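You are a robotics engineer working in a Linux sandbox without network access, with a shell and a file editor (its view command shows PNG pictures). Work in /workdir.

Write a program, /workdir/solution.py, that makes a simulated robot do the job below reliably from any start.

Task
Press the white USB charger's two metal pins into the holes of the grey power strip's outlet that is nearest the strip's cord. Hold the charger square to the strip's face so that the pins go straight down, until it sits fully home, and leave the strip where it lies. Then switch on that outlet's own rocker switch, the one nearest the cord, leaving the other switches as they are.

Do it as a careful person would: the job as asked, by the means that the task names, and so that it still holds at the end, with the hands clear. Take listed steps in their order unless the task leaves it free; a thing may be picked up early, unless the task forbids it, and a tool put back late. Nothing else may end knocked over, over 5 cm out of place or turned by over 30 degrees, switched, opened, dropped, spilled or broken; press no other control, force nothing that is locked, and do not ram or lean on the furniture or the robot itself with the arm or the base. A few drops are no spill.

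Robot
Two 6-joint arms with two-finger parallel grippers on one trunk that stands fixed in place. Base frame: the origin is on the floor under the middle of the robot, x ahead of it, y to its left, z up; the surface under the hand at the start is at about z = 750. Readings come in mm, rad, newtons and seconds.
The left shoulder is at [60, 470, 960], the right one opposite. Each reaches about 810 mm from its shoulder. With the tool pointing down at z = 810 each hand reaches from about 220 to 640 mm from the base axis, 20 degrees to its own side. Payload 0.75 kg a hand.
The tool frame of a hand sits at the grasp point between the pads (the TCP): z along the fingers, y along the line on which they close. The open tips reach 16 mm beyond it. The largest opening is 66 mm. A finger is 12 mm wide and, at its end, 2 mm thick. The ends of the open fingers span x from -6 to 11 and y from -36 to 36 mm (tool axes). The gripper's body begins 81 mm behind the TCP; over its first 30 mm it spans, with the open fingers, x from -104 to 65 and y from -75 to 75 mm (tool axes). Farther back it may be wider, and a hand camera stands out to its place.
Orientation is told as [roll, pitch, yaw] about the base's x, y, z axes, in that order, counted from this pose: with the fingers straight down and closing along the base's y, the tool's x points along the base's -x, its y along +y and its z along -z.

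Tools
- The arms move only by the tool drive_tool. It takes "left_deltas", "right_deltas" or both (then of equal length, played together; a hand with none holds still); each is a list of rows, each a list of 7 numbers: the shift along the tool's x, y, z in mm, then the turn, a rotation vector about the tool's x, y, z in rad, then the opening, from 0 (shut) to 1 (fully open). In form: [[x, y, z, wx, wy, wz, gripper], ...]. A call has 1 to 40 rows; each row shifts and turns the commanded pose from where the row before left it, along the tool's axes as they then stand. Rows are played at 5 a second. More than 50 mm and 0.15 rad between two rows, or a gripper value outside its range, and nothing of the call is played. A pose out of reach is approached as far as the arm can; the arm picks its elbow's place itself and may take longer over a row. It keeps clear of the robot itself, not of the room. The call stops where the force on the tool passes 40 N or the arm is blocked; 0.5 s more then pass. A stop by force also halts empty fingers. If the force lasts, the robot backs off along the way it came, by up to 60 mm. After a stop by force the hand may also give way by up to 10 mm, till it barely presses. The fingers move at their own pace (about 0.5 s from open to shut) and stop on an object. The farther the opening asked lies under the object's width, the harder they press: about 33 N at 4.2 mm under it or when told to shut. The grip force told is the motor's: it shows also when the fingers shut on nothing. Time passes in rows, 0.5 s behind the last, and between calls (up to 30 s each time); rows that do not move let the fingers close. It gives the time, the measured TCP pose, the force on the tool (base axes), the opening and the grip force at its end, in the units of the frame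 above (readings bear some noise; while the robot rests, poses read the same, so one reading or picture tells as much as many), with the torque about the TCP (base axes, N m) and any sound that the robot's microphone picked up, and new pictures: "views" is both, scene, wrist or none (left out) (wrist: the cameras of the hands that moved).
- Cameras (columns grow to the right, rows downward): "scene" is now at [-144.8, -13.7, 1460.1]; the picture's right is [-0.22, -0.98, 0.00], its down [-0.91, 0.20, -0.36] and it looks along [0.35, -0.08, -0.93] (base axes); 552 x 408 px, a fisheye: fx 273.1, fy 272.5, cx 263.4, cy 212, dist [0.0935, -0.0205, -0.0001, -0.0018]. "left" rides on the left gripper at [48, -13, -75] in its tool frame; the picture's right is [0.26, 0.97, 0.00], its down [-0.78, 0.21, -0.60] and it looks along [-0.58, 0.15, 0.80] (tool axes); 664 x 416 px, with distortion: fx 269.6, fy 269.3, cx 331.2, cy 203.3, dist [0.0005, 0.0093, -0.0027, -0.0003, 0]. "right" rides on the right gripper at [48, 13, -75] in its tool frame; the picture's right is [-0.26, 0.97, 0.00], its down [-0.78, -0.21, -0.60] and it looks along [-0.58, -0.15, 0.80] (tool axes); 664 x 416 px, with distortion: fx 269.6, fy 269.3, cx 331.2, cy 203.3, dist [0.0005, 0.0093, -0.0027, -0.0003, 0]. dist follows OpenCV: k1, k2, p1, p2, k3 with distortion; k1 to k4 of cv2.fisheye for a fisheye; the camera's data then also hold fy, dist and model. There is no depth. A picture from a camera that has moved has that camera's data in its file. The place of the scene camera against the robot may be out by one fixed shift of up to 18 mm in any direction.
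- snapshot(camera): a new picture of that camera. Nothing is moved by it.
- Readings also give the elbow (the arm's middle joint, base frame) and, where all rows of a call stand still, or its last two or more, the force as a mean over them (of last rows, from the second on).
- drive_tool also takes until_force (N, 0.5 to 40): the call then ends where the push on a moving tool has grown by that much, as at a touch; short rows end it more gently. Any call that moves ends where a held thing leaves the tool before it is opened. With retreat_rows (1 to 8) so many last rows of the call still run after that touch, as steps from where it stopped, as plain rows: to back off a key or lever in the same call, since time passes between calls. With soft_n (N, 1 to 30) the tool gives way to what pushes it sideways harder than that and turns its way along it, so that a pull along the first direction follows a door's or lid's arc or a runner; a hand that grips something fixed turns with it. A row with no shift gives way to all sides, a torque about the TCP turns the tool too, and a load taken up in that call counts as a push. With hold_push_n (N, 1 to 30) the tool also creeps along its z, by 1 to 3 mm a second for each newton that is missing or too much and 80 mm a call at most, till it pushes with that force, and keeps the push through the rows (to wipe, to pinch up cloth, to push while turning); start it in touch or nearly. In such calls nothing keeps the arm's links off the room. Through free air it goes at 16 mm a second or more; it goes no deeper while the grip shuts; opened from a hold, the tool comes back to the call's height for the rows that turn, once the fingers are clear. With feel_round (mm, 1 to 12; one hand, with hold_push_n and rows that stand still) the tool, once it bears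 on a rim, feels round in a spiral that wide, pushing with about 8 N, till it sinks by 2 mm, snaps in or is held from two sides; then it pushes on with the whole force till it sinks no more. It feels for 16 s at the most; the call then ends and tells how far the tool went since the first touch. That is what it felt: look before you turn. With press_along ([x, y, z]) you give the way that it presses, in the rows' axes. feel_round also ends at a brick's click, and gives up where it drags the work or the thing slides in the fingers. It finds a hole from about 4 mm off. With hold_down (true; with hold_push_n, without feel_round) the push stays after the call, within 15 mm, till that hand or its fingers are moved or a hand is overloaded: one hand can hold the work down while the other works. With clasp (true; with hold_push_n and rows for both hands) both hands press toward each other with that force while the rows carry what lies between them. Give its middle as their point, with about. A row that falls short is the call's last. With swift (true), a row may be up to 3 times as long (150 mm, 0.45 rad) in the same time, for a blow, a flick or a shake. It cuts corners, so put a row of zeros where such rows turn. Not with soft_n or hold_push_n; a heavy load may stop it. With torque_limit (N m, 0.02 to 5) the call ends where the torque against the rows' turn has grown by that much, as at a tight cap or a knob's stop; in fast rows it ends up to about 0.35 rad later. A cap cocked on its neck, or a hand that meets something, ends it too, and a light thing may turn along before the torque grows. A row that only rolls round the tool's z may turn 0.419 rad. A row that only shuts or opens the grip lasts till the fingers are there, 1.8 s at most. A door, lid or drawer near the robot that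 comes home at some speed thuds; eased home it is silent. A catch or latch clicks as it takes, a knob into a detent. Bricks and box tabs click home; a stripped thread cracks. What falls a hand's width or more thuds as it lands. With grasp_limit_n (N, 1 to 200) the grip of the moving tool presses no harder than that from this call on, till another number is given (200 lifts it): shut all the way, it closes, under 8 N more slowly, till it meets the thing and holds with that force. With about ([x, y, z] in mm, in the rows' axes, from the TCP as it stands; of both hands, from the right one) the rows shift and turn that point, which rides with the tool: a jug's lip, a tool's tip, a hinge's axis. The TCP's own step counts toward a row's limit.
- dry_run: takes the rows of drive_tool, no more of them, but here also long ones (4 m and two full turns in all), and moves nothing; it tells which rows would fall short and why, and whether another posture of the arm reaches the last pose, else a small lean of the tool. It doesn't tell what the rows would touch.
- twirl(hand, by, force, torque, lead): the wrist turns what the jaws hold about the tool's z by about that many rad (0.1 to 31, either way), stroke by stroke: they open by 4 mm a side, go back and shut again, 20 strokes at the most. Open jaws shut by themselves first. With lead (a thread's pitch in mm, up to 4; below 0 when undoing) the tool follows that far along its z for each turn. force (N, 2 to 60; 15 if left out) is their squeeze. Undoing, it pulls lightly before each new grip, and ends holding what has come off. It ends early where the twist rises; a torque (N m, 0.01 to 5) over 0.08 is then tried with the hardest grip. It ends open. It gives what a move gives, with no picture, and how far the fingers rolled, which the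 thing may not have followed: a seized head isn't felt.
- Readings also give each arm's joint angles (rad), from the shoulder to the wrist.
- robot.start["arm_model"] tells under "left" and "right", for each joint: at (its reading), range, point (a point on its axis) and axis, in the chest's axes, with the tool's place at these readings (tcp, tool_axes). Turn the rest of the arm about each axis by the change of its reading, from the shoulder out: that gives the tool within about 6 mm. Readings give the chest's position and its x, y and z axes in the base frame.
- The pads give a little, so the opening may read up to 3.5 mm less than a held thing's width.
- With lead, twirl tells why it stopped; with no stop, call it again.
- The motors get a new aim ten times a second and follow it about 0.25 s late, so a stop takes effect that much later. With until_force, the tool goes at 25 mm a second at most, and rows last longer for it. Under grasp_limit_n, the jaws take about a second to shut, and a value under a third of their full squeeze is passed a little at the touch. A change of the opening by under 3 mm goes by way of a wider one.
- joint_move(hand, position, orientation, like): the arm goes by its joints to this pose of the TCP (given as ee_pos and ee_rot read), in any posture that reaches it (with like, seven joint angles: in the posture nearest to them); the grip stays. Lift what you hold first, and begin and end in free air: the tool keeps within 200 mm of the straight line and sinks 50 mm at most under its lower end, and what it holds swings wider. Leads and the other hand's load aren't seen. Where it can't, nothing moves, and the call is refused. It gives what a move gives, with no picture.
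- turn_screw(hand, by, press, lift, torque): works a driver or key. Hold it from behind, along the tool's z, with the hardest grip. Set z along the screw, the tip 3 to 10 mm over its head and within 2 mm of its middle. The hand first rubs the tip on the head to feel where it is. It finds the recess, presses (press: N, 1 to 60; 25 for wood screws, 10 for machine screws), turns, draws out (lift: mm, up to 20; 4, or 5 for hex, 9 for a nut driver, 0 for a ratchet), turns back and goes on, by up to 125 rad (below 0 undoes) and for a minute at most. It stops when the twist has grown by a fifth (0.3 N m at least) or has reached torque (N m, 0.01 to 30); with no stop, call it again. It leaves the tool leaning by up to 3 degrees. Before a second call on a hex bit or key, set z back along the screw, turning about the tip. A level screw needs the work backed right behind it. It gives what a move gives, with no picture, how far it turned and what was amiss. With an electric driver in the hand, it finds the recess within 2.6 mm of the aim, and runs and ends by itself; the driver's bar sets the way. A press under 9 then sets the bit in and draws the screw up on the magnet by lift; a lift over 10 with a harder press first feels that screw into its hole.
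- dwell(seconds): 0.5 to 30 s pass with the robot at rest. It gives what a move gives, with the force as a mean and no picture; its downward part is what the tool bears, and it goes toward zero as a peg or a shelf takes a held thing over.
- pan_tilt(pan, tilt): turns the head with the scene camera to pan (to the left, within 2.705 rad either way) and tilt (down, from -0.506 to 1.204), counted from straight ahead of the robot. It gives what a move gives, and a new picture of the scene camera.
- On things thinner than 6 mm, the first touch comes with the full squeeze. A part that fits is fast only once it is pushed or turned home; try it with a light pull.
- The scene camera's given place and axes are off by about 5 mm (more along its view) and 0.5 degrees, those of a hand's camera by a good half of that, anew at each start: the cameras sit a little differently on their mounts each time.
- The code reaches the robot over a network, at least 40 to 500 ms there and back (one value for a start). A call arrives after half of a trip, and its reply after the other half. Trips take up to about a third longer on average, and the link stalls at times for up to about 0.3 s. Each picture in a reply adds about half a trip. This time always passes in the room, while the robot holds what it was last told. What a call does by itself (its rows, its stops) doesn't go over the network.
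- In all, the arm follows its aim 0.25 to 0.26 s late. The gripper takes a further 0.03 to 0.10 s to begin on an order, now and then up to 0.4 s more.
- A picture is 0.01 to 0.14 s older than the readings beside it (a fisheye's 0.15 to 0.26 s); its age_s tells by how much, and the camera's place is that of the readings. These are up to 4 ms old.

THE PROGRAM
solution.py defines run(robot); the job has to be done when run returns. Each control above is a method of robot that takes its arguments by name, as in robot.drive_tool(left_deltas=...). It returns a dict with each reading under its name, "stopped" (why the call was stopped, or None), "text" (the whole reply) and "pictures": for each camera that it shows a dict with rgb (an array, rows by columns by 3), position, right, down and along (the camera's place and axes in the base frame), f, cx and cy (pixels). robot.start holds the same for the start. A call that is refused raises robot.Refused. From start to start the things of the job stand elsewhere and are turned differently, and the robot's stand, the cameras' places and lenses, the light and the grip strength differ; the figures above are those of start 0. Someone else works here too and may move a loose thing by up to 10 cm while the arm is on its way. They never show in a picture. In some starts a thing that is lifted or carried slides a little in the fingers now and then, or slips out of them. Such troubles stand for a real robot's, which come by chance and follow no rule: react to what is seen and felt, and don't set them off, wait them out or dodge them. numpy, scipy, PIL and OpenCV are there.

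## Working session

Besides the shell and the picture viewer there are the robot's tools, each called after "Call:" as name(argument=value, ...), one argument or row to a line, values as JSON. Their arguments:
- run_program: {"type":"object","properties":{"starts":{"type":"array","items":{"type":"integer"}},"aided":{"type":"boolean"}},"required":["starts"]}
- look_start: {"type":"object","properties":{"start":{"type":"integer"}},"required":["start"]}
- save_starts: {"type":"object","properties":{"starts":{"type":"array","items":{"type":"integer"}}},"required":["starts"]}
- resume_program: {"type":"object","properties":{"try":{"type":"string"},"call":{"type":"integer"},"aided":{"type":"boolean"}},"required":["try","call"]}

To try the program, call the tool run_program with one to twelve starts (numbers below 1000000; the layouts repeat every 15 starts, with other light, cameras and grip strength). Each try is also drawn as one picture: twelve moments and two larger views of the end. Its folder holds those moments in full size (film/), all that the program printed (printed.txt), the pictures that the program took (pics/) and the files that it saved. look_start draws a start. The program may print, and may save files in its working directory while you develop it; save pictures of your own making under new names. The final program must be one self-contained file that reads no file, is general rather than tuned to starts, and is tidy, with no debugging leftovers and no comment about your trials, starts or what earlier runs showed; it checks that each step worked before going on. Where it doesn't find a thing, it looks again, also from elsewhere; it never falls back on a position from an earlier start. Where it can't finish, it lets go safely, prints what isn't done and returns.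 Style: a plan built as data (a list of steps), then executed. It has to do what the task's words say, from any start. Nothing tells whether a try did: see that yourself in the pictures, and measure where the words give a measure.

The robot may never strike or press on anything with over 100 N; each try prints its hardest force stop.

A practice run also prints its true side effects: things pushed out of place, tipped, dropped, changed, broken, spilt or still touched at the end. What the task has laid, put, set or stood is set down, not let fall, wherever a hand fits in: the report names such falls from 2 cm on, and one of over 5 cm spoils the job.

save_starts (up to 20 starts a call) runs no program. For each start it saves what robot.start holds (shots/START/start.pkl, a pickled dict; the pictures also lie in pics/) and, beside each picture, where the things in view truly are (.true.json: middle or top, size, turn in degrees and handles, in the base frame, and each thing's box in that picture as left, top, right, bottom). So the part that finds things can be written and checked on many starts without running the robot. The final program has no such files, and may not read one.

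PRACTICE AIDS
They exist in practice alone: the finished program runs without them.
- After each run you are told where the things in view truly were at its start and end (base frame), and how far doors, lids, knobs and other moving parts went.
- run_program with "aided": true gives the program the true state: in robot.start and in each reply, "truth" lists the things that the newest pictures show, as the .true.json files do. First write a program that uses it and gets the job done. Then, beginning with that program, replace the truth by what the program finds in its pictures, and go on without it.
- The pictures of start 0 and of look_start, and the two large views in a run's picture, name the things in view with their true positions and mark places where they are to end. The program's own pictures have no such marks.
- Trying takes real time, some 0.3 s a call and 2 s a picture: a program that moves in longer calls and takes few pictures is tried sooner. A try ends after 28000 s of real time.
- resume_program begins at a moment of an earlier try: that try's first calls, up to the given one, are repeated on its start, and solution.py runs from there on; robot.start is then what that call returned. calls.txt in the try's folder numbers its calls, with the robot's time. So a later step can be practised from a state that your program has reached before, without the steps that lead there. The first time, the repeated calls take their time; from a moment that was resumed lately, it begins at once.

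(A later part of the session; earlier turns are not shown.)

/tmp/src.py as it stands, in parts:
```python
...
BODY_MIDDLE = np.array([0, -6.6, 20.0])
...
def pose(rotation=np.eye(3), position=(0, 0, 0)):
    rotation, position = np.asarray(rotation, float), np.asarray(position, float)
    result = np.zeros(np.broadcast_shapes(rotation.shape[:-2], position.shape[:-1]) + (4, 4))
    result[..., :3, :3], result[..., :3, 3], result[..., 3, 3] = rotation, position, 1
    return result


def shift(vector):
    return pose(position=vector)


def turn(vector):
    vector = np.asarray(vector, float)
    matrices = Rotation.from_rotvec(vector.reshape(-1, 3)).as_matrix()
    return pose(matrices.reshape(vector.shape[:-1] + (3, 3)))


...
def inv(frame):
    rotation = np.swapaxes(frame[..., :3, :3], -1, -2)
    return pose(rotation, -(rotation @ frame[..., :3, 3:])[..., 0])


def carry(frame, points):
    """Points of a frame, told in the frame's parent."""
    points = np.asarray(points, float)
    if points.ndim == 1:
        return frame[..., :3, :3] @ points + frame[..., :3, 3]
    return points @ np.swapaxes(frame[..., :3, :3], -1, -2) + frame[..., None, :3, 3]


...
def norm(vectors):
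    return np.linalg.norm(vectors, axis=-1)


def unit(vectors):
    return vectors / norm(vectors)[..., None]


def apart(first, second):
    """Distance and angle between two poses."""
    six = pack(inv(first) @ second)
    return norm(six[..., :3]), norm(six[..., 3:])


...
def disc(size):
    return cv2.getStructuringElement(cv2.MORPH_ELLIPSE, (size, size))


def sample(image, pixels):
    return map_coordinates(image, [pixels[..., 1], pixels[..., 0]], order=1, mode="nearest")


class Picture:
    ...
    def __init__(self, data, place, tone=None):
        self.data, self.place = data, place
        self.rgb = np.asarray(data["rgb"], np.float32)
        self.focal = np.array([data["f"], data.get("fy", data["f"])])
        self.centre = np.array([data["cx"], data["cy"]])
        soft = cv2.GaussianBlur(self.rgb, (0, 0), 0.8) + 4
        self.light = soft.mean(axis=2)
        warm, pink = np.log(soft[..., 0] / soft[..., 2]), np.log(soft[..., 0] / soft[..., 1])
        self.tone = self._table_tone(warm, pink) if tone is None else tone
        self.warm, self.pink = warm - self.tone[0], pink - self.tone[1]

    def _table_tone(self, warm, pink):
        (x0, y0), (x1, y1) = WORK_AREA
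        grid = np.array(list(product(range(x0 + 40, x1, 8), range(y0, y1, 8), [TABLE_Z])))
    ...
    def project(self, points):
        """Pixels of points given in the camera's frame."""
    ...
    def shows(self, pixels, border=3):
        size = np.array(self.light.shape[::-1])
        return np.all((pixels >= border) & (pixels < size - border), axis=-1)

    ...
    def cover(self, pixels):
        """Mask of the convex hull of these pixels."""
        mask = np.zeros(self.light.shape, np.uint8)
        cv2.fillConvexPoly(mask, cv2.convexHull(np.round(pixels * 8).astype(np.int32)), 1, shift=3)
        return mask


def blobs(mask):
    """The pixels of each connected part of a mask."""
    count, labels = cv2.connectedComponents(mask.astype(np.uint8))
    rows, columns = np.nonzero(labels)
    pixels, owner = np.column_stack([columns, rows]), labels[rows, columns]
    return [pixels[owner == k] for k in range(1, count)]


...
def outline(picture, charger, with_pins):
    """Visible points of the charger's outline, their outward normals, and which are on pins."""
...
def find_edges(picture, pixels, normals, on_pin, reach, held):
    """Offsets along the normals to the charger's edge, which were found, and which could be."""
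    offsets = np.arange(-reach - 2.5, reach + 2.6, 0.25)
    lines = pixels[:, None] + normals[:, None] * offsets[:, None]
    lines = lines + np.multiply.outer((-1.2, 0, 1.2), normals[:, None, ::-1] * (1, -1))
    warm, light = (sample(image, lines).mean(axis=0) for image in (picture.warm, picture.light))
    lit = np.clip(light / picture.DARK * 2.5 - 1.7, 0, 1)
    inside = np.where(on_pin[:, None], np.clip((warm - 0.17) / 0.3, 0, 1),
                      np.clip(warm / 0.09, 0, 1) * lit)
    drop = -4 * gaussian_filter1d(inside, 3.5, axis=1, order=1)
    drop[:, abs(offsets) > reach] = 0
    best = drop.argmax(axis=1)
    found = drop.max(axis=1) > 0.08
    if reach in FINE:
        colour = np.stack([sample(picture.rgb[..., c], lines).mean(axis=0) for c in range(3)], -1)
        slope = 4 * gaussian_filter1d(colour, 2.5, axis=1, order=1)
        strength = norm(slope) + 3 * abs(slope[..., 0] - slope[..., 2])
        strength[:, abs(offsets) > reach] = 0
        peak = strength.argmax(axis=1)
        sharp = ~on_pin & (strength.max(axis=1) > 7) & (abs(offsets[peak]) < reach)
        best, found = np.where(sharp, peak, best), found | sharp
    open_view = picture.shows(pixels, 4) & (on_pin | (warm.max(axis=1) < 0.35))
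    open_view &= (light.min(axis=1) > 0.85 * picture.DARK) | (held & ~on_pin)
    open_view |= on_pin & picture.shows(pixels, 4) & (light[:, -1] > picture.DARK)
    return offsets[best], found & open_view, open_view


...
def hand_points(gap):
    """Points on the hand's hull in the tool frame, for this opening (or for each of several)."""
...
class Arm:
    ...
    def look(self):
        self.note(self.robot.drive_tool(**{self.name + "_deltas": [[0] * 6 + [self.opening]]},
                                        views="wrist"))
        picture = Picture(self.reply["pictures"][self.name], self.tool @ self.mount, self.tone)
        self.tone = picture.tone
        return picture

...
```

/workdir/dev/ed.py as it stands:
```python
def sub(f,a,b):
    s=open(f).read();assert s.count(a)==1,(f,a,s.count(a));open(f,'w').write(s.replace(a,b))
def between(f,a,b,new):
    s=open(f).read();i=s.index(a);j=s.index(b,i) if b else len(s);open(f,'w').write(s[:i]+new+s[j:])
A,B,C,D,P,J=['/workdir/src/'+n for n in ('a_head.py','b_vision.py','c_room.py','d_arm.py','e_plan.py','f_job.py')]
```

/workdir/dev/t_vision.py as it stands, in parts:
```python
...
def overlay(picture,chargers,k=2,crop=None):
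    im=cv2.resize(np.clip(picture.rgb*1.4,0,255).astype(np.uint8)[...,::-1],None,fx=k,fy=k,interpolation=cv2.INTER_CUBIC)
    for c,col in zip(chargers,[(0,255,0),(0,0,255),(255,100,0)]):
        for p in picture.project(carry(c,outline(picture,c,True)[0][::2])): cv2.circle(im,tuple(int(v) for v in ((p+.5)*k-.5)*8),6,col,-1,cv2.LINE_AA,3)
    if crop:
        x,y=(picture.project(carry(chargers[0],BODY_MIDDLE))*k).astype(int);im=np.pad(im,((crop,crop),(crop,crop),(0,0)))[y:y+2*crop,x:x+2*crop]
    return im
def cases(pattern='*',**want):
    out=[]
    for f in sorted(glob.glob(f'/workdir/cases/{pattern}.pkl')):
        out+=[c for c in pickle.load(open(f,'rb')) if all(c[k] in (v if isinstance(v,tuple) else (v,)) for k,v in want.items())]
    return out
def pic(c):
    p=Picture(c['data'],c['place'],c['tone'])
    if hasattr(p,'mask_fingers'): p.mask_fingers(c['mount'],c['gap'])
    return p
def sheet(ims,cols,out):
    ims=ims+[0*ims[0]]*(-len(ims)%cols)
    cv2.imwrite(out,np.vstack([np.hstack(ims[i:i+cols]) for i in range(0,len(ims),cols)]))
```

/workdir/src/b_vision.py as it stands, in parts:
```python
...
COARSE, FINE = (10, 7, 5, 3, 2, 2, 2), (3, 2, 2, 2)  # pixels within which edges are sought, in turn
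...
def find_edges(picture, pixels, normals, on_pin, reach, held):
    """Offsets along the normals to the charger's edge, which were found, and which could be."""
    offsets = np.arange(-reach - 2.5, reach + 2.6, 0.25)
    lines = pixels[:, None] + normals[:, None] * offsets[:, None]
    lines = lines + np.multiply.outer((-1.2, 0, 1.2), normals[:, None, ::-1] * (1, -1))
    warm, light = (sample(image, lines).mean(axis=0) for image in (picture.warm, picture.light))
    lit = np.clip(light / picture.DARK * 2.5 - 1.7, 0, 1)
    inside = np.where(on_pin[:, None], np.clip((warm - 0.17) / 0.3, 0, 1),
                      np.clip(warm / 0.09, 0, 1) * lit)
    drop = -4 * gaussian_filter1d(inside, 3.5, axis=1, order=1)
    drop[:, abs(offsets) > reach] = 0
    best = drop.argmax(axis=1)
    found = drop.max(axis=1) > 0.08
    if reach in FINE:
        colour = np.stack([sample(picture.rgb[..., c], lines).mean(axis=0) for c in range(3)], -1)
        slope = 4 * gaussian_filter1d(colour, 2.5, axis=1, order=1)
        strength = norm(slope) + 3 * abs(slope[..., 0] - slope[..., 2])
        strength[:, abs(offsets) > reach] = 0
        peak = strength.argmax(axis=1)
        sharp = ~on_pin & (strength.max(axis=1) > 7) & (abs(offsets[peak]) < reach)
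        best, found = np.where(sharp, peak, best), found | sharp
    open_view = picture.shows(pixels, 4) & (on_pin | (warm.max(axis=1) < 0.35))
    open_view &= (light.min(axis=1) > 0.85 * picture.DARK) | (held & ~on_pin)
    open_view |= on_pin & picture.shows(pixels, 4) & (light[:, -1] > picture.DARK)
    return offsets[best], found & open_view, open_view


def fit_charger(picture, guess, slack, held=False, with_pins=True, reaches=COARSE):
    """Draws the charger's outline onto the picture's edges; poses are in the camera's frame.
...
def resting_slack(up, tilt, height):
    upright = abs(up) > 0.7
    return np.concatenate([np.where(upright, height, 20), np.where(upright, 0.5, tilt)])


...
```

View /tmp/a.jpg

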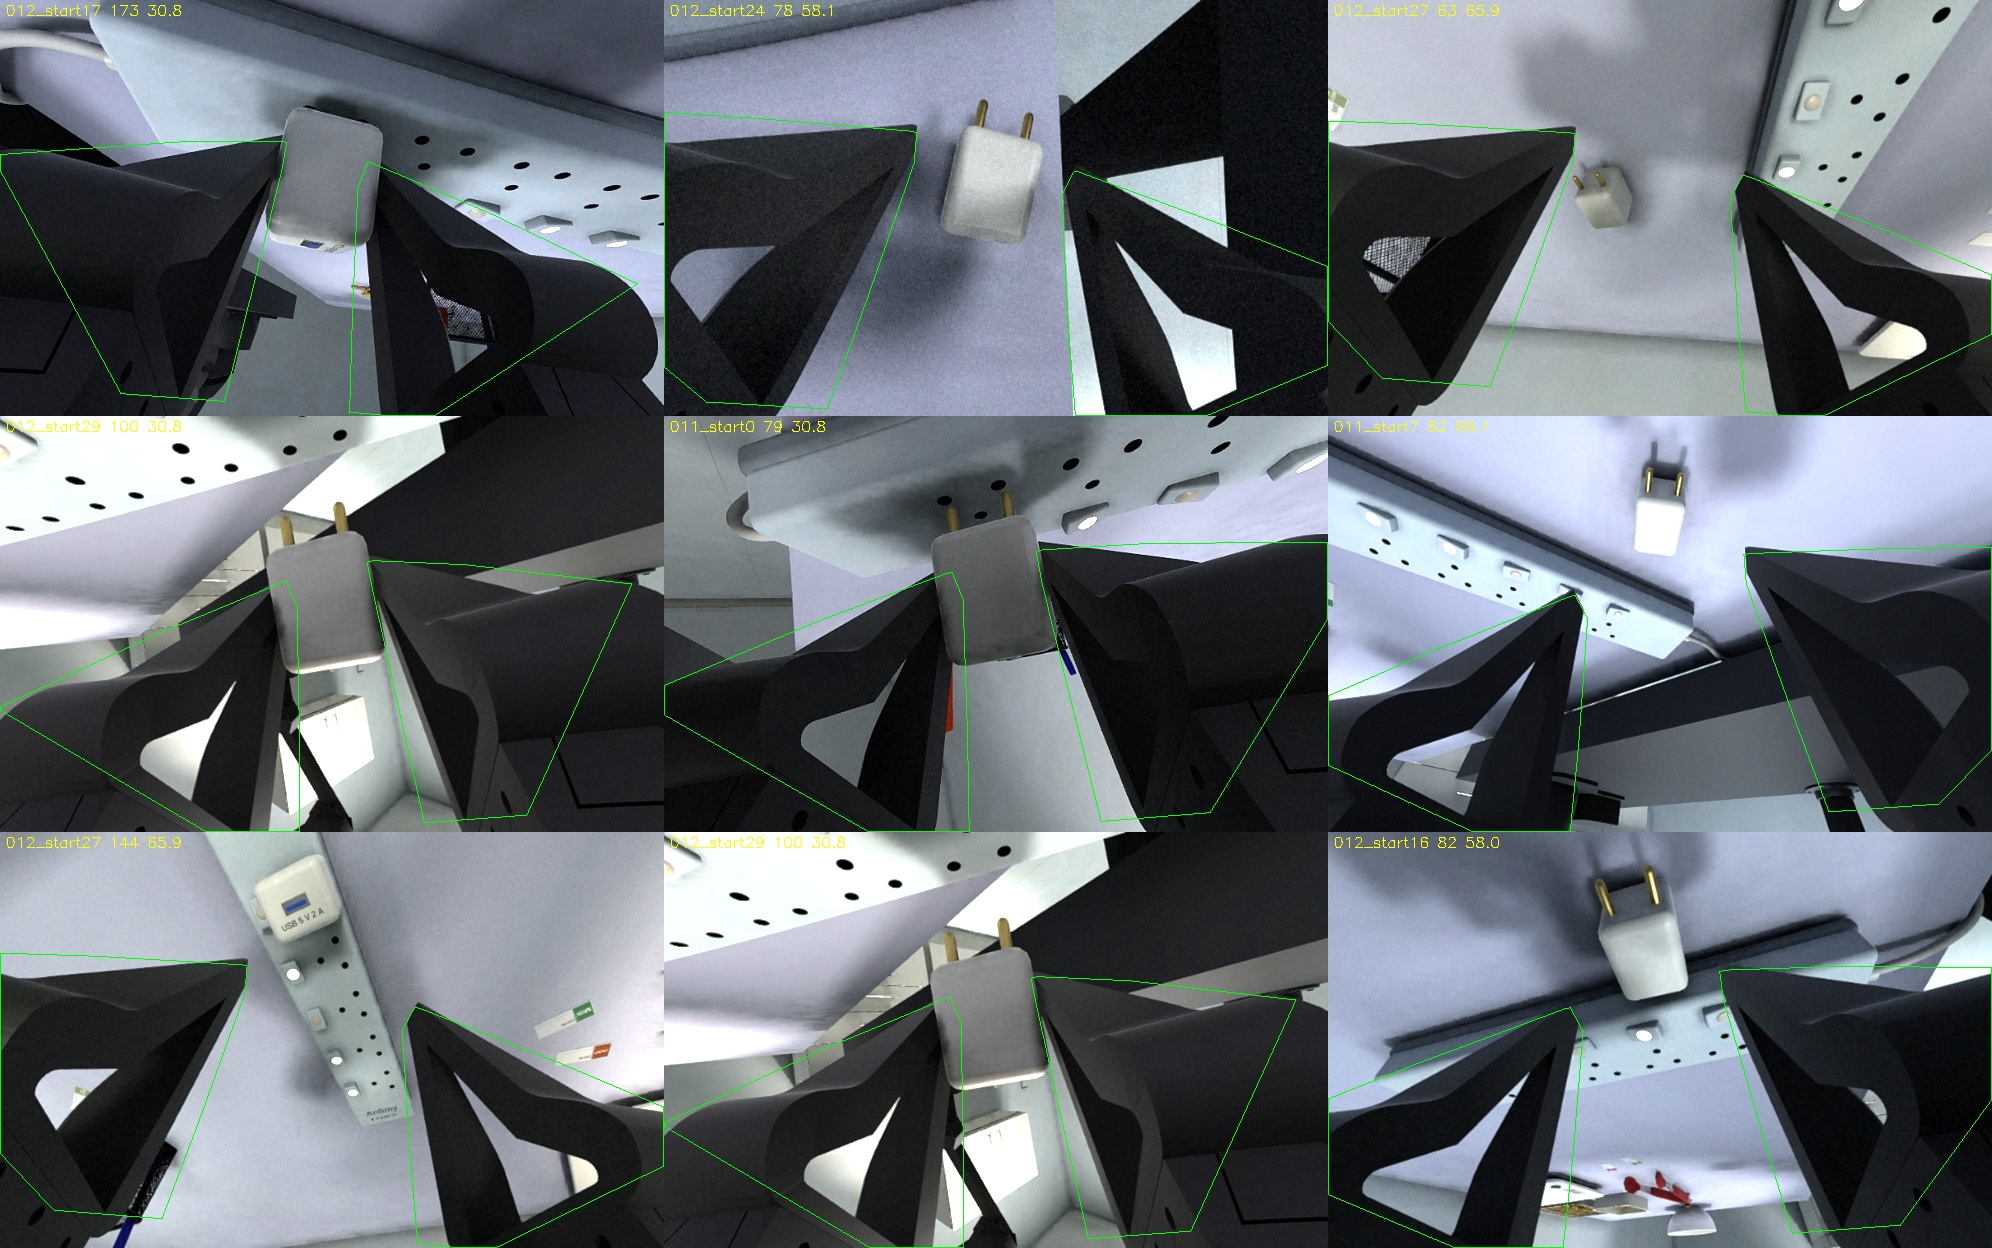

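```bash
cd /workdir; cat /tmp/r1.txt; ps aux | grep replay | head; cat > dev/t12.py <<'E'
exec(open('/workdir/dev/t_vision.py').read())
import collections
C=cases()
print(collections.Counter((c['fn'],c['caller']) for c in C))
for caller in ('follow_charger','check_grip','poke','inspect'):
    print(caller)
    for run in sorted({c['run'] for c in C}):
        print('  ',run,[(c['call'],round(float(c['result'][1]),2),round(float(c['result'][2]),2)) for c in C if c['run']==run and c['caller']==caller and c['fn'] in ('refit_charger','sight_plugged')][:14])
E
python3 dev/t12.py
```

```text
012_start16 41
012_start17 exc Trouble('the left arm fell short: stopped in row 6 (left hand): the force on the
012_start17 45
012_start19 83
agent     3560  0.0  0.0   4320  2648 ?        S    00:11   0:00 grep replay
Counter({('sight_strip', 'calibrate_arms'): 250, ('refit_charger', 'check_grip'): 108, ('track_strip', 'sight_outlet'): 74, ('refit_charger', 'follow_charger'): 56, ('sight_charger', 'find_charger'): 54, ('sight_strip', 'find_strip'): 39, ('track_strip', 'inspect'): 31, ('sight_plugged', 'inspect'): 22, ('lamps_lit', 'inspect'): 22, ('sight_strip', 'sight_outlet'): 12, ('refit_charger', 'poke'): 8, ('sight_plugged', 'find_charger'): 4})
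follow_charger
   011_start0 [(57, 0.99, 1.0), (60, 0.98, 1.0)]
   011_start3 [(52, 0.98, 1.0), (55, 0.99, 0.0), (85, 0.98, 1.0), (87, 0.92, 1.0)]
   011_start7 [(91, 0.97, 1.0), (95, 0.99, 1.0)]
   012_start16 [(56, 0.52, 1.0), (68, 0.44, 0.96), (82, 0.44, 0.98), (94, 0.45, 1.0), (106, 0.52, 0.98), (118, 0.54, 0.98), (130, 0.42, 0.63), (142, 0.56, 0.45), (153, 0.49, 1.0), (167, 0.46, 0.98), (179, 0.41, 0.57), (191, 0.3, 0.69)]
   012_start17 [(64, 0.97, 1.0), (67, 0.95, 1.0), (95, 0.91, 1.0), (98, 0.87, 1.0), (136, 0.98, 1.0), (139, 0.86, 1.0)]
   012_start19 [(76, 0.98, 1.0), (79, 0.94, 1.0), (114, 0.84, 0.85), (116, 0.89, 1.0), (151, 0.86, 0.98), (153, 0.91, 1.0), (266, 0.94, 0.79), (269, 0.93, 0.96)]
   012_start24 [(52, 0.92, 1.0), (54, 0.92, 1.0), (76, 0.96, 1.0), (78, 0.96, 1.0)]
   012_start25 [(53, 0.96, 1.0), (55, 0.91, 1.0), (83, 0.99, 0.98), (86, 0.95, 1.0)]
   012_start26 [(63, 0.98, 1.0), (65, 0.99, 1.0), (91, 0.91, 1.0), (94, 0.88, 1.0)]
   012_start27 [(70, 0.97, 1.0), (72, 0.8, 0.98), (101, 0.93, 1.0), (103, 0.86, 1.0)]
   012_start28 [(51, 0.98, 0.97), (54, 0.94, 0.96)]
   012_start29 [(56, 0.98, 1.0), (59, 0.92, 1.0), (89, 1.0, 1.0), (92, 0.96, 1.0)]
check_grip
   011_start0 [(65, 0.88, 1.0), (68, 0.91, 1.0), (74, 0.9, 1.0), (79, 0.86, 0.88), (84, 0.81, 1.0), (89, 0.81, 1.0), (98, 0.84, 0.0), (105, 0.9, 0.0)]
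   011_start3 [(59, 0.84, 0.0), (61, 0.97, 0.0), (93, 0.96, 1.0), (95, 0.92, 1.0), (99, 0.9, 1.0), (101, 0.84, 1.0), (106, 0.91, 1.0), (109, 0.88, 1.0), (121, 0.89, 0.0), (127, 0.92, 0.0)]
   011_start7 [(101, 0.95, 1.0), (104, 0.92, 1.0), (109, 0.93, 1.0), (114, 0.91, 1.0), (119, 0.92, 1.0), (124, 0.92, 1.0), (129, 0.92, 1.0), (134, 0.92, 1.0), (145, 0.89, 0.0), (151, 0.91, 0.0)]
   012_start16 []
   012_start17 [(71, 0.89, 1.0), (73, 0.9, 1.0), (104, 0.92, 1.0), (107, 0.95, 1.0), (110, 0.81, 1.0), (115, 0.95, 1.0), (143, 0.89, 1.0), (146, 0.87, 1.0), (148, 0.89, 1.0), (156, 0.86, 1.0), (167, 0.53, 1.0), (173, 0.58, 0.0)]
   012_start19 [(85, 0.83, 1.0), (87, 0.91, 1.0), (121, 0.91, 1.0), (127, 0.86, 1.0), (158, 0.95, 1.0), (161, 0.86, 1.0), (163, 0.86, 1.0), (169, 0.8, 1.0), (179, 0.53, 0.75), (185, 0.54, 0.0), (191, 0.92, 0.83), (203, 0.94, 0.8), (274, 0.95, 1.0), (277, 0.86, 1.0)]
   012_start24 [(58, 0.93, 1.0), (60, 0.89, 1.0), (83, 0.94, 1.0), (86, 0.92, 1.0), (90, 0.89, 1.0), (97, 0.86, 1.0), (108, 0.92, 0.0), (115, 0.93, 0.0)]
   012_start25 [(62, 0.79, 1.0), (65, 0.83, 1.0), (92, 0.9, 1.0), (95, 0.87, 1.0), (99, 0.85, 1.0), (106, 0.86, 1.0), (112, 0.85, 1.0), (122, 0.86, 0.07), (128, 0.86, 0.0)]
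   012_start26 [(70, 0.93, 1.0), (72, 0.89, 1.0), (98, 0.99, 1.0), (101, 0.88, 1.0), (106, 0.88, 1.0), (112, 0.86, 1.0), (122, 0.55, 1.0), (128, 0.57, 0.0)]
   012_start27 [(77, 0.9, 1.0), (79, 0.89, 1.0), (107, 0.88, 1.0), (110, 0.88, 1.0), (113, 0.9, 1.0), (117, 0.89, 1.0), (126, 0.89, 0.1), (133, 0.86, 0.0)]
   012_start28 [(60, 0.87, 0.95), (63, 0.86, 1.0), (65, 0.88, 1.0), (69, 0.79, 1.0), (72, 0.85, 1.0), (83, 0.58, 0.79), (89, 0.76, 0.0)]
   012_start29 [(67, 0.83, 1.0), (69, 0.93, 0.95), (97, 0.84, 1.0), (100, 0.91, 0.99), (103, 0.89, 1.0), (110, 0.85, 1.0), (115, 0.85, 1.0), (126, 0.85, 0.0), (131, 0.85, 0.0)]
poke
   011_start0 []
   011_start3 []
   011_start7 []
   012_start16 []
   012_start17 []
   012_start19 [(314, 0.98, 0.0)]
   012_start24 [(130, 0.97, 0.0)]
   012_start25 [(422, 0.93, 0.0)]
   012_start26 []
   012_start27 [(152, 0.92, 0.0)]
   012_start28 [(111, 0.95, 0.0), (133, 1.0, 0.0)]
   012_start29 [(146, 0.96, 0.0), (218, 0.95, 0.0)]
inspect
   011_start0 [(122, 0.82, 0.0), (156, 0.97, 0.0)]
   011_start3 [(134, 0.92, 0.0), (157, 0.93, 0.0)]
   011_start7 [(157, 1.0, 0.0), (187, 1.0, 0.0)]
   012_start16 []
   012_start17 []
   012_start19 [(310, 0.95, 0.0), (327, 0.94, 0.0)]
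   012_start24 [(122, 0.93, 0.0), (150, 0.94, 0.0)]
   012_start25 [(415, 0.91, 0.0), (442, 0.99, 0.0)]
   012_start26 []
   012_start27 [(147, 0.97, 0.0), (168, 0.97, 0.0)]
   012_start28 [(104, 0.92, 0.0), (129, 0.96, 0.0), (154, 0.98, 0.0)]
   012_start29 [(140, 0.55, 0.0), (142, 0.96, 0.0), (212, 0.54, 0.0), (214, 0.75, 0.0), (233, 0.9, 0.0)]
```

```bash
cd /workdir; cat > dev/t13.py <<'E'
exec(open('/workdir/dev/t_vision.py').read())
ims=[]
for run,call in (('012_start29',140),('012_start29',212),('012_start29',214),('012_start17',167),('012_start26',122),('012_start28',83),('012_start16',130),('012_start27',72)):
    c=[c for c in cases(run,call=call,fn=('refit_charger','sight_plugged'))][0]
    L=[c['result'][0]]+([c['args'][0]] if c['fn']=='refit_charger' else [])
    im=overlay(pic(c),L[::-1],k=3,crop=240);cv2.putText(im,f"{run} {call}",(5,15),0,.5,(0,255,255));ims.append(im)
sheet(ims,4,'/tmp/a.jpg')
E
python3 dev/t13.py
```

```text
(no output)
```

View /tmp/a.jpg

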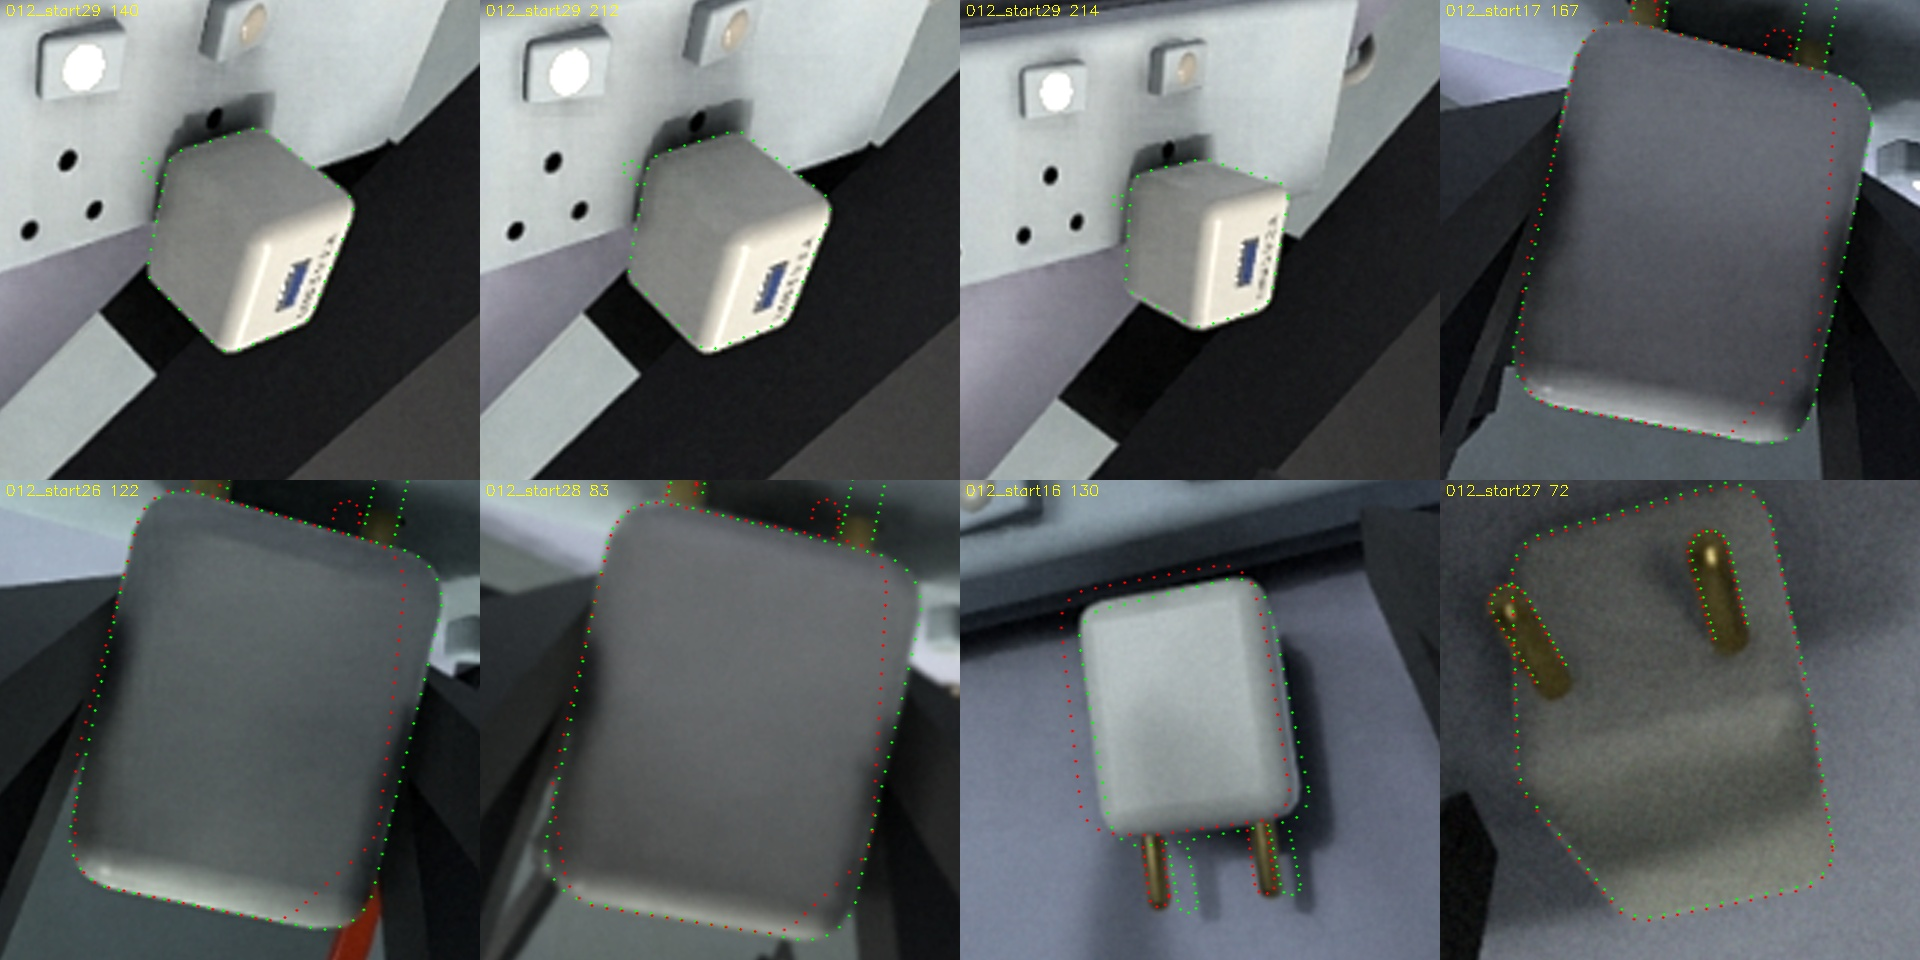

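```bash
cd /workdir; cp -r src /tmp/src_012; cat /tmp/r1.txt; cat > /tmp/e.py <<'E'
exec(open('/workdir/dev/ed.py').read())
sub(A,'''        self.warm, self.pink = warm - self.tone[0], pink - self.tone[1]
''','''        self.warm, self.pink = warm - self.tone[0], pink - self.tone[1]
        self.fingers = np.zeros(self.light.shape)
        self.grain = np.median(norm(np.diff(cv2.GaussianBlur(self.rgb, (0, 0), 0.8), axis=0)))
''')
sub(A,'''

def blobs(mask):''','''
    def mask_fingers(self, mount, gap):
        """Marks the dark pixels that lie where the fingers stand at this opening."""
        hull = hand_points(gap)
        for side in (-1, 1):
            finger = carry(inv(mount), hull[(hull[:, 2] > -60) & (side * hull[:, 1] > 0)])
            near = cv2.dilate(self.cover(self.project(finger[finger[:, 2] > 5])), disc(21))
            self.fingers[(near > 0) & (self.light < self.DARK)] = 1


def blobs(mask):''')
sub(D,'''        self.tone = picture.tone
''','''        picture.mask_fingers(self.mount, max(self.gap, 1.0))
        self.tone = picture.tone
''')
sub(B,'''    open_view &= (light.min(axis=1) > 0.85 * picture.DARK) | (held & ~on_pin)
    open_view |= on_pin & picture.shows(pixels, 4) & (light[:, -1] > picture.DARK)
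''','''    if not held:
        open_view &= sample(picture.fingers, lines[1]).max(axis=1) < 0.5
''')
E
python3 /tmp/e.py; sed -i "s/p.mask_fingers(c\['mount'\],c\['gap'\])/p.mask_fingers(c['mount'],max(c['gap'],1))/" dev/t_vision.py
cat > dev/t14.py <<'E'
exec(open('/workdir/dev/t_vision.py').read())
# strength of the edge at true outlines and off them, against the picture's grain
C=[c for c in cases(fn=('refit_charger','sight_plugged')) if c['result'][1]>0.75 or (c['run']=='012_start16' and c['result'][2]>0.9) or (c['run']=='012_start29' and c['caller']=='inspect')]
seen=set()
for c in C:
    key=(c['run'],c['caller'],c['hand'])
    if key in seen: continue
    seen.add(key)
    p=pic(c);T=c['result'][0]
    pts,n,_=outline(p,T,False);px=p.project(carry(T,pts))
    row=[]
    for off in (0,-7,9):
        offsets=np.arange(-4.5,4.6,.25);lines=(px+off*n)[:,None]+n[:,None]*offsets[:,None];lines=lines+np.multiply.outer((-1.2,0,1.2),n[:,None,::-1]*(1,-1))
        colour=np.stack([sample(p.rgb[...,k],lines).mean(axis=0) for k in range(3)],-1)
        slope=4*gaussian_filter1d(colour,2.5,axis=1,order=1)
        s=(norm(slope)+3*abs(slope[...,0]-slope[...,2]))[:,abs(offsets)<=2].max(axis=1)
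        row.append(np.percentile(s,(10,30,50) if off==0 else (50,80)))
    print(key,round(float(p.grain),2),*[r.round(1) for r in row])
E
python3 dev/t14.py
```

```text
012_start16 41
012_start17 exc Trouble('the left arm fell short: stopped in row 6 (left hand): the force on the
012_start17 45
012_start19 83Traceback (most recent call last):
  File "/tmp/e.py", line 2, in <module>
    sub(A,'''        self.warm, self.pink = warm - self.tone[0], pink - self.tone[1]
    ~~~^^^^^^^^^^^^^^^^^^^^^^^^^^^^^^^^^^^^^^^^^^^^^^^^^^^^^^^^^^^^^^^^^^^^^^^^^^^^^
    ''','''        self.warm, self.pink = warm - self.tone[0], pink - self.tone[1]
    ^^^^^^^^^^^^^^^^^^^^^^^^^^^^^^^^^^^^^^^^^^^^^^^^^^^^^^^^^^^^^^^^^^^^^^^^^^^^^^
            self.fingers = np.zeros(self.light.shape)
            ^^^^^^^^^^^^^^^^^^^^^^^^^^^^^^^^^^^^^^^^^
            self.grain = np.median(norm(np.diff(cv2.GaussianBlur(self.rgb, (0, 0), 0.8), axis=0)))
            ^^^^^^^^^^^^^^^^^^^^^^^^^^^^^^^^^^^^^^^^^^^^^^^^^^^^^^^^^^^^^^^^^^^^^^^^^^^^^^^^^^^^^^
    ''')
    ^^^^
  File "<string>", line 2, in sub
AssertionError: ('/workdir/src/a_head.py', '        self.warm, self.pink = warm - self.tone[0], pink - self.tone[1]\n', 0)
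Traceback (most recent call last):
  File "/workdir/dev/t14.py", line 18, in <module>
    print(key,round(float(p.grain),2),*[r.round(1) for r in row])
                          ^^^^^^^
AttributeError: 'Picture' object has no attribute 'grain'
```

```bash
cd /workdir; grep -n "class Picture" src/*.py; sed -i 's/^sub(A,/sub(B,/' /tmp/e.py; python3 /tmp/e.py; python3 dev/t14.py; ps aux | grep replay | head -2
```

```text
src/b_vision.py:16:class Picture:
('011_start0', 'follow_charger', 'right') 0.64 [21.7 26.7 33.4] [6.7 8.2] [ 5.5 10.4]
('011_start0', 'check_grip', 'right') 0.65 [15.  18.6 23.3] [ 6.5 11.6] [3.  6.6]
('011_start0', 'inspect', 'right') 0.82 [ 2.8 15.  20. ] [4.5 8.8] [ 4.1 12.6]
('011_start3', 'follow_charger', 'right') 0.56 [11.6 16.4 22.4] [4.5 7.4] [3.  5.2]
('011_start3', 'check_grip', 'right') 0.56 [10.6 15.3 22.1] [4.4 8.3] [2.  4.4]
('011_start3', 'follow_charger', 'left') 1.1 [17.  24.4 32.5] [5.3 7.3] [5.5 6.4]
('011_start3', 'check_grip', 'left') 1.1 [15.6 20.9 25.4] [ 9.9 13.9] [4.7 7.4]
('011_start3', 'inspect', 'left') 1.2 [14.9 21.7 26.6] [ 7.1 12.7] [ 4.6 14.4]
('011_start7', 'follow_charger', 'left') 0.86 [16.4 21.3 30.3] [4.6 6.2] [4.3 6. ]
('011_start7', 'check_grip', 'left') 0.8 [15.3 21.  26. ] [5.  7.6] [3.7 5.6]
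('011_start7', 'inspect', 'left') 0.91 [14.7 19.9 28.4] [ 4.8 18.1] [ 4.  11.8]
('012_start16', 'follow_charger', 'right') 0.85 [15.4 23.7 29.9] [5.2 7.9] [4.2 9.7]
('012_start17', 'follow_charger', 'right') 0.79 [10.3 16.5 18.8] [4.2 6.2] [3.9 5.8]
('012_start17', 'check_grip', 'right') 0.75 [ 9.  15.7 19.6] [5.5 7.8] [ 4.9 11.6]
('012_start17', 'follow_charger', 'left') 0.66 [15.2 19.2 34.9] [5.1 6.2] [3.7 5.4]
('012_start17', 'check_grip', 'left') 0.66 [12.7 16.1 19. ] [7.6 9.6] [3.  6.8]
('012_start19', 'follow_charger', 'right') 0.78 [20.4 27.6 30. ] [11.  12.6] [4.5 6. ]
('012_start19', 'check_grip', 'right') 0.78 [16.2 20.2 22.1] [ 7.6 13.8] [3.2 5.5]
('012_start19', 'follow_charger', 'left') 0.69 [ 9.7 14.7 27.6] [4.  5.6] [3.5 5.6]
('012_start19', 'check_grip', 'left') 0.7 [13.6 17.4 20.1] [ 8.4 10.3] [3.2 5.3]
('012_start19', 'inspect', 'left') 0.8 [11.5 15.  20.9] [ 5.5 12.8] [ 4.2 18.9]
('012_start19', 'poke', 'left') 0.74 [ 2.8 12.1 19.2] [3.3 9.8] [3.4 9.1]
('012_start20', 'follow_charger', 'right') 0.58 [12.5 14.6 18.6] [4.2 6.8] [3.4 5.8]
('012_start20', 'check_grip', 'right') 0.56 [10.5 18.3 23.4] [3.9 8.1] [ 4.  17.8]
('012_start20', 'follow_charger', 'left') 0.51 [10.6 15.5 17.8] [3.9 4.9] [3.2 5.1]
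('012_start20', 'check_grip', 'left') 0.51 [13.6 17.5 22.5] [5.9 9.4] [2.7 5.1]
('012_start20', 'inspect', 'left') 0.67 [11.3 16.2 26.3] [11.  19.3] [3.6 7.5]
('012_start20', 'poke', 'right') 0.56 [ 7.1 15.6 21.2] [2.9 8.4] [2.4 5.4]
('012_start24', 'follow_charger', 'right') 0.77 [19.2 23.7 30.5] [ 5.2 11.5] [3.3 5.8]
('012_start24', 'check_grip', 'right') 0.74 [10.  19.6 29.5] [4.6 7.5] [2.8 7.4]
('012_start24', 'follow_charger', 'left') 1.3 [12.3 18.8 25. ] [ 7. 11.] [5.1 6.8]
('012_start24', 'check_grip', 'left') 1.32 [14.2 21.2 27.1] [ 8.2 13. ] [5.7 8.1]
('012_start24', 'inspect', 'left') 1.42 [ 9.5 18.7 26.7] [ 7.3 18. ] [5.6 9. ]
('012_start24', 'poke', 'right') 0.73 [ 7.7 16.2 20.4] [3.5 7.8] [2.8 4.1]
('012_start25', 'follow_charger', 'right') 1.5 [12.7 16.5 21.3] [6.6 9.1] [6.5 8.2]
('012_start25', 'check_grip', 'right') 1.43 [ 6.6 12.8 18.4] [7.  9.3] [5.6 9.3]
('012_start25', 'follow_charger', 'left') 0.54 [12.  14.8 19.8] [4.3 5.4] [3.2 4.5]
('012_start25', 'check_grip', 'left') 0.54 [ 8.4 20.8 25.7] [5.4 7.2] [2.9 5.2]
('012_start25', 'find_charger', 'left') 0.58 [14.4 17.2 18.1] [7.4 9.7] [4.7 7.8]
('012_start25', 'inspect', 'left') 0.58 [ 8.8 13.3 19.8] [ 4.2 13.1] [3.3 5.4]
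('012_start25', 'poke', 'right') 1.48 [10.2 16.9 20.8] [ 6.2 10.2] [5.8 7.2]
('012_start26', 'follow_charger', 'right') 0.85 [15.5 19.9 28. ] [6.7 8.4] [4.2 6.5]
('012_start26', 'check_grip', 'right') 0.88 [10.7 19.9 30.9] [5.4 9.9] [ 3.7 11.9]
('012_start26', 'follow_charger', 'left') 0.53 [12.1 15.8 17.3] [4.  5.5] [3.8 5.1]
('012_start26', 'check_grip', 'left') 0.53 [15.7 19.7 24.4] [5.7 7.9] [3.  5.3]
('012_start27', 'follow_charger', 'right') 1.19 [11.7 14.4 17.7] [5.5 7.7] [4.2 6. ]
('012_start27', 'check_grip', 'right') 1.18 [ 9.8 14.  16.7] [5.4 7.5] [4.7 7.2]
('012_start27', 'follow_charger', 'left') 0.7 [10.3 15.4 19.6] [4.  5.6] [4.1 5.3]
('012_start27', 'check_grip', 'left') 0.71 [11.  17.3 22.7] [ 7.8 10.3] [3.4 6.7]
('012_start27', 'find_charger', 'left') 0.75 [17.9 21.5 23.9] [6.5 9.4] [3.7 6.9]
('012_start27', 'inspect', 'left') 0.83 [11.  15.6 18.9] [ 4.2 12.4] [3.7 7.4]
('012_start27', 'poke', 'left') 0.78 [ 2.7 14.4 18.7] [3.1 4.8] [3.1 8. ]
('012_start28', 'follow_charger', 'left') 0.5 [12.5 14.4 18.2] [5.1 6. ] [3.4 5.4]
('012_start28', 'check_grip', 'left') 0.49 [ 9.4 19.3 23.1] [4.8 6.8] [2.6 4.8]
('012_start28', 'inspect', 'right') 0.8 [ 9.9 18.5 26.5] [ 3.7 11.5] [ 3.5 15.5]
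('012_start28', 'poke', 'left') 0.65 [ 1.8 13.2 17.9] [4.4 7.5] [2.7 3.8]
('012_start28', 'inspect', 'left') 0.58 [11.1 15.9 18.4] [ 4.3 10.1] [3.2 8.9]
('012_start29', 'follow_charger', 'left') 0.75 [ 1.2 15.6 26.3] [4.3 9.1] [4.  6.3]
('012_start29', 'check_grip', 'left') 0.77 [11.2 25.1 36.6] [5.7 8.5] [3.4 7.7]
('012_start29', 'follow_charger', 'right') 0.6 [28.5 32.4 37.7] [ 9.2 11.3] [ 4.9 11. ]
('012_start29', 'check_grip', 'right') 0.61 [20.  23.8 26.9] [11.  17.1] [2.9 6.3]
('012_start29', 'inspect', 'left') 0.73 [24.9 39.  70.3] [ 5.6 15.1] [ 3.2 11.1]
('012_start29', 'poke', 'left') 0.78 [ 2.5 11.8 32.4] [3.7 7.2] [3.  5.8]
('012_start29', 'find_charger', 'left') 0.79 [22.3 31.7 46. ] [ 7.  10.6] [4.  6.6]
agent     3633  0.0  0.0   4320  2664 ?        S    00:11   0:00 grep replay
```

```bash
cd /workdir; cat > dev/t15.py <<'E'
exec(open('/workdir/dev/t_vision.py').read())
C=[c for c in cases(fn=('refit_charger','sight_plugged')) if c['result'][1]>0.77 or (c['run']=='012_start16' and c['result'][2]>0.9) or (c['run']=='012_start29' and c['caller']=='inspect')]
rng=np.random.default_rng(0)
R={}
for c in C:
    p=pic(c);T=c['result'][0];held=c['caller']=='check_grip'
    pins=c['caller'] in('check_grip','follow_charger')
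    if held: slack=(6,6,6,.2,.1,.1)
    elif pins: slack=resting_slack((c['place']@T)[2,:3],.02,2.)
    else: slack=(.5,.5,5,.02,.02,.01)
    m=fit_charger(p,T,slack,held,pins,FINE)
    F=[]
    for k in range(3):
        d=unit(rng.normal(size=3))*14;d[2]*=.3
        G=shift(d)@T@shift(BODY_MIDDLE)@turn(unit(rng.normal(size=3))*.4)@shift(-BODY_MIDDLE)
        F.append(fit_charger(p,G,slack,held,pins,FINE).body)
    R.setdefault(c['caller'],[]).append((m.body,m.pins,max(F),apart(T@shift(BODY_MIDDLE),m.pose@shift(BODY_MIDDLE))[0],c['run'],c['call']))
for k,v in R.items():
    a=np.array([x[:4] for x in v])
    print(k,len(v),'true',np.percentile(a[:,0],(0,5,20,50)),'false',np.percentile(a[:,2],(50,80,95,100)),'moved',np.percentile(a[:,3],(50,95,100)))
    print('    ',[(x[4][-7:],x[5],round(float(x[0]),2),round(float(x[1]),2)) for x in sorted(v)[:5]])
E
python3 dev/t15.py; sed -i 's/strength.max(axis=1) > 7)/strength.max(axis=1) > 9)/' src/b_vision.py;  python3 dev/t15.py
```

```text
follow_charger 60 true [0.77 0.87 0.91 0.96] false [0.24 0.39 0.58 0.75] moved [0.19 0.91 1.06]
     [('start27', 72, 0.77, 1.0), ('start19', 114, 0.84, 0.88), ('start19', 116, 0.86, 1.0), ('start17', 95, 0.87, 1.0), ('start19', 151, 0.87, 0.98)]
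check_grip 116 true [0.78 0.81 0.85 0.89] false [0.2  0.3  0.37 0.65] moved [0.02 0.18 0.33]
     [('start25', 62, 0.78, 1.0), ('_start0', 89, 0.78, 1.0), ('start28', 69, 0.79, 1.0), ('start19', 169, 0.8, 1.0), ('_start0', 79, 0.81, 1.0)]
inspect 26 true [0.87 0.9  0.93 0.95] false [0.26 0.36 0.45 0.53] moved [0.23 0.84 1.39]
     [('_start0', 122, 0.87, 0.0), ('start29', 214, 0.9, 0.0), ('start20', 183, 0.9, 0.0), ('start28', 104, 0.91, 0.0), ('_start3', 134, 0.93, 0.0)]
poke 10 true [0.93 0.94 0.96 0.98] false [0.21 0.25 0.32 0.32] moved [0.49 0.8  0.82]
     [('start25', 422, 0.93, 0.0), ('start29', 146, 0.96, 0.0), ('start28', 111, 0.96, 0.0), ('start29', 218, 0.96, 0.0), ('start21', 130, 0.96, 0.0)]
find_charger 3 true [0.97 0.97 0.97 0.97] false [0.28 0.3  0.31 0.31] moved [0.1  0.31 0.33]
     [('start27', 144, 0.97, 0.0), ('start29', 209, 0.97, 0.0), ('start25', 412, 0.98, 0.0)]
follow_charger 64 true [0.77 0.86 0.91 0.96] false [0.29 0.42 0.56 0.73] moved [0.2  0.89 1.07]
     [('start27', 72, 0.77, 1.0), ('start23', 87, 0.86, 1.0), ('start19', 114, 0.86, 0.88), ('start19', 116, 0.86, 1.0), ('start17', 95, 0.87, 1.0)]
check_grip 125 true [0.7  0.78 0.83 0.87] false [0.19 0.29 0.38 0.58] moved [0.03 0.18 1.52]
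     [('start23', 101, 0.7, 1.0), ('start23', 139, 0.7, 0.12), ('start23', 121, 0.74, 1.0), ('start19', 169, 0.76, 1.0), ('start25', 62, 0.77, 1.0)]
inspect 28 true [0.82 0.83 0.91 0.94] false [0.27 0.35 0.42 0.53] moved [0.22 0.85 1.32]
     [('_start0', 122, 0.82, 0.0), ('start23', 173, 0.82, 0.0), ('start23', 153, 0.85, 0.0), ('start24', 122, 0.9, 0.0), ('start29', 214, 0.9, 0.0)]
poke 11 true [0.92 0.93 0.95 0.97] false [0.15 0.19 0.28 0.3 ] moved [0.55 0.95 1.07]
     [('start25', 422, 0.92, 0.0), ('start29', 146, 0.94, 0.0), ('start29', 218, 0.95, 0.0), ('start21', 130, 0.96, 0.0), ('start28', 111, 0.96, 0.0)]
find_charger 3 true [0.97 0.97 0.97 0.97] false [0.15 0.28 0.34 0.36] moved [0.1  0.31 0.33]
     [('start27', 144, 0.97, 0.0), ('start29', 209, 0.97, 0.0), ('start25', 412, 0.98, 0.0)]
```

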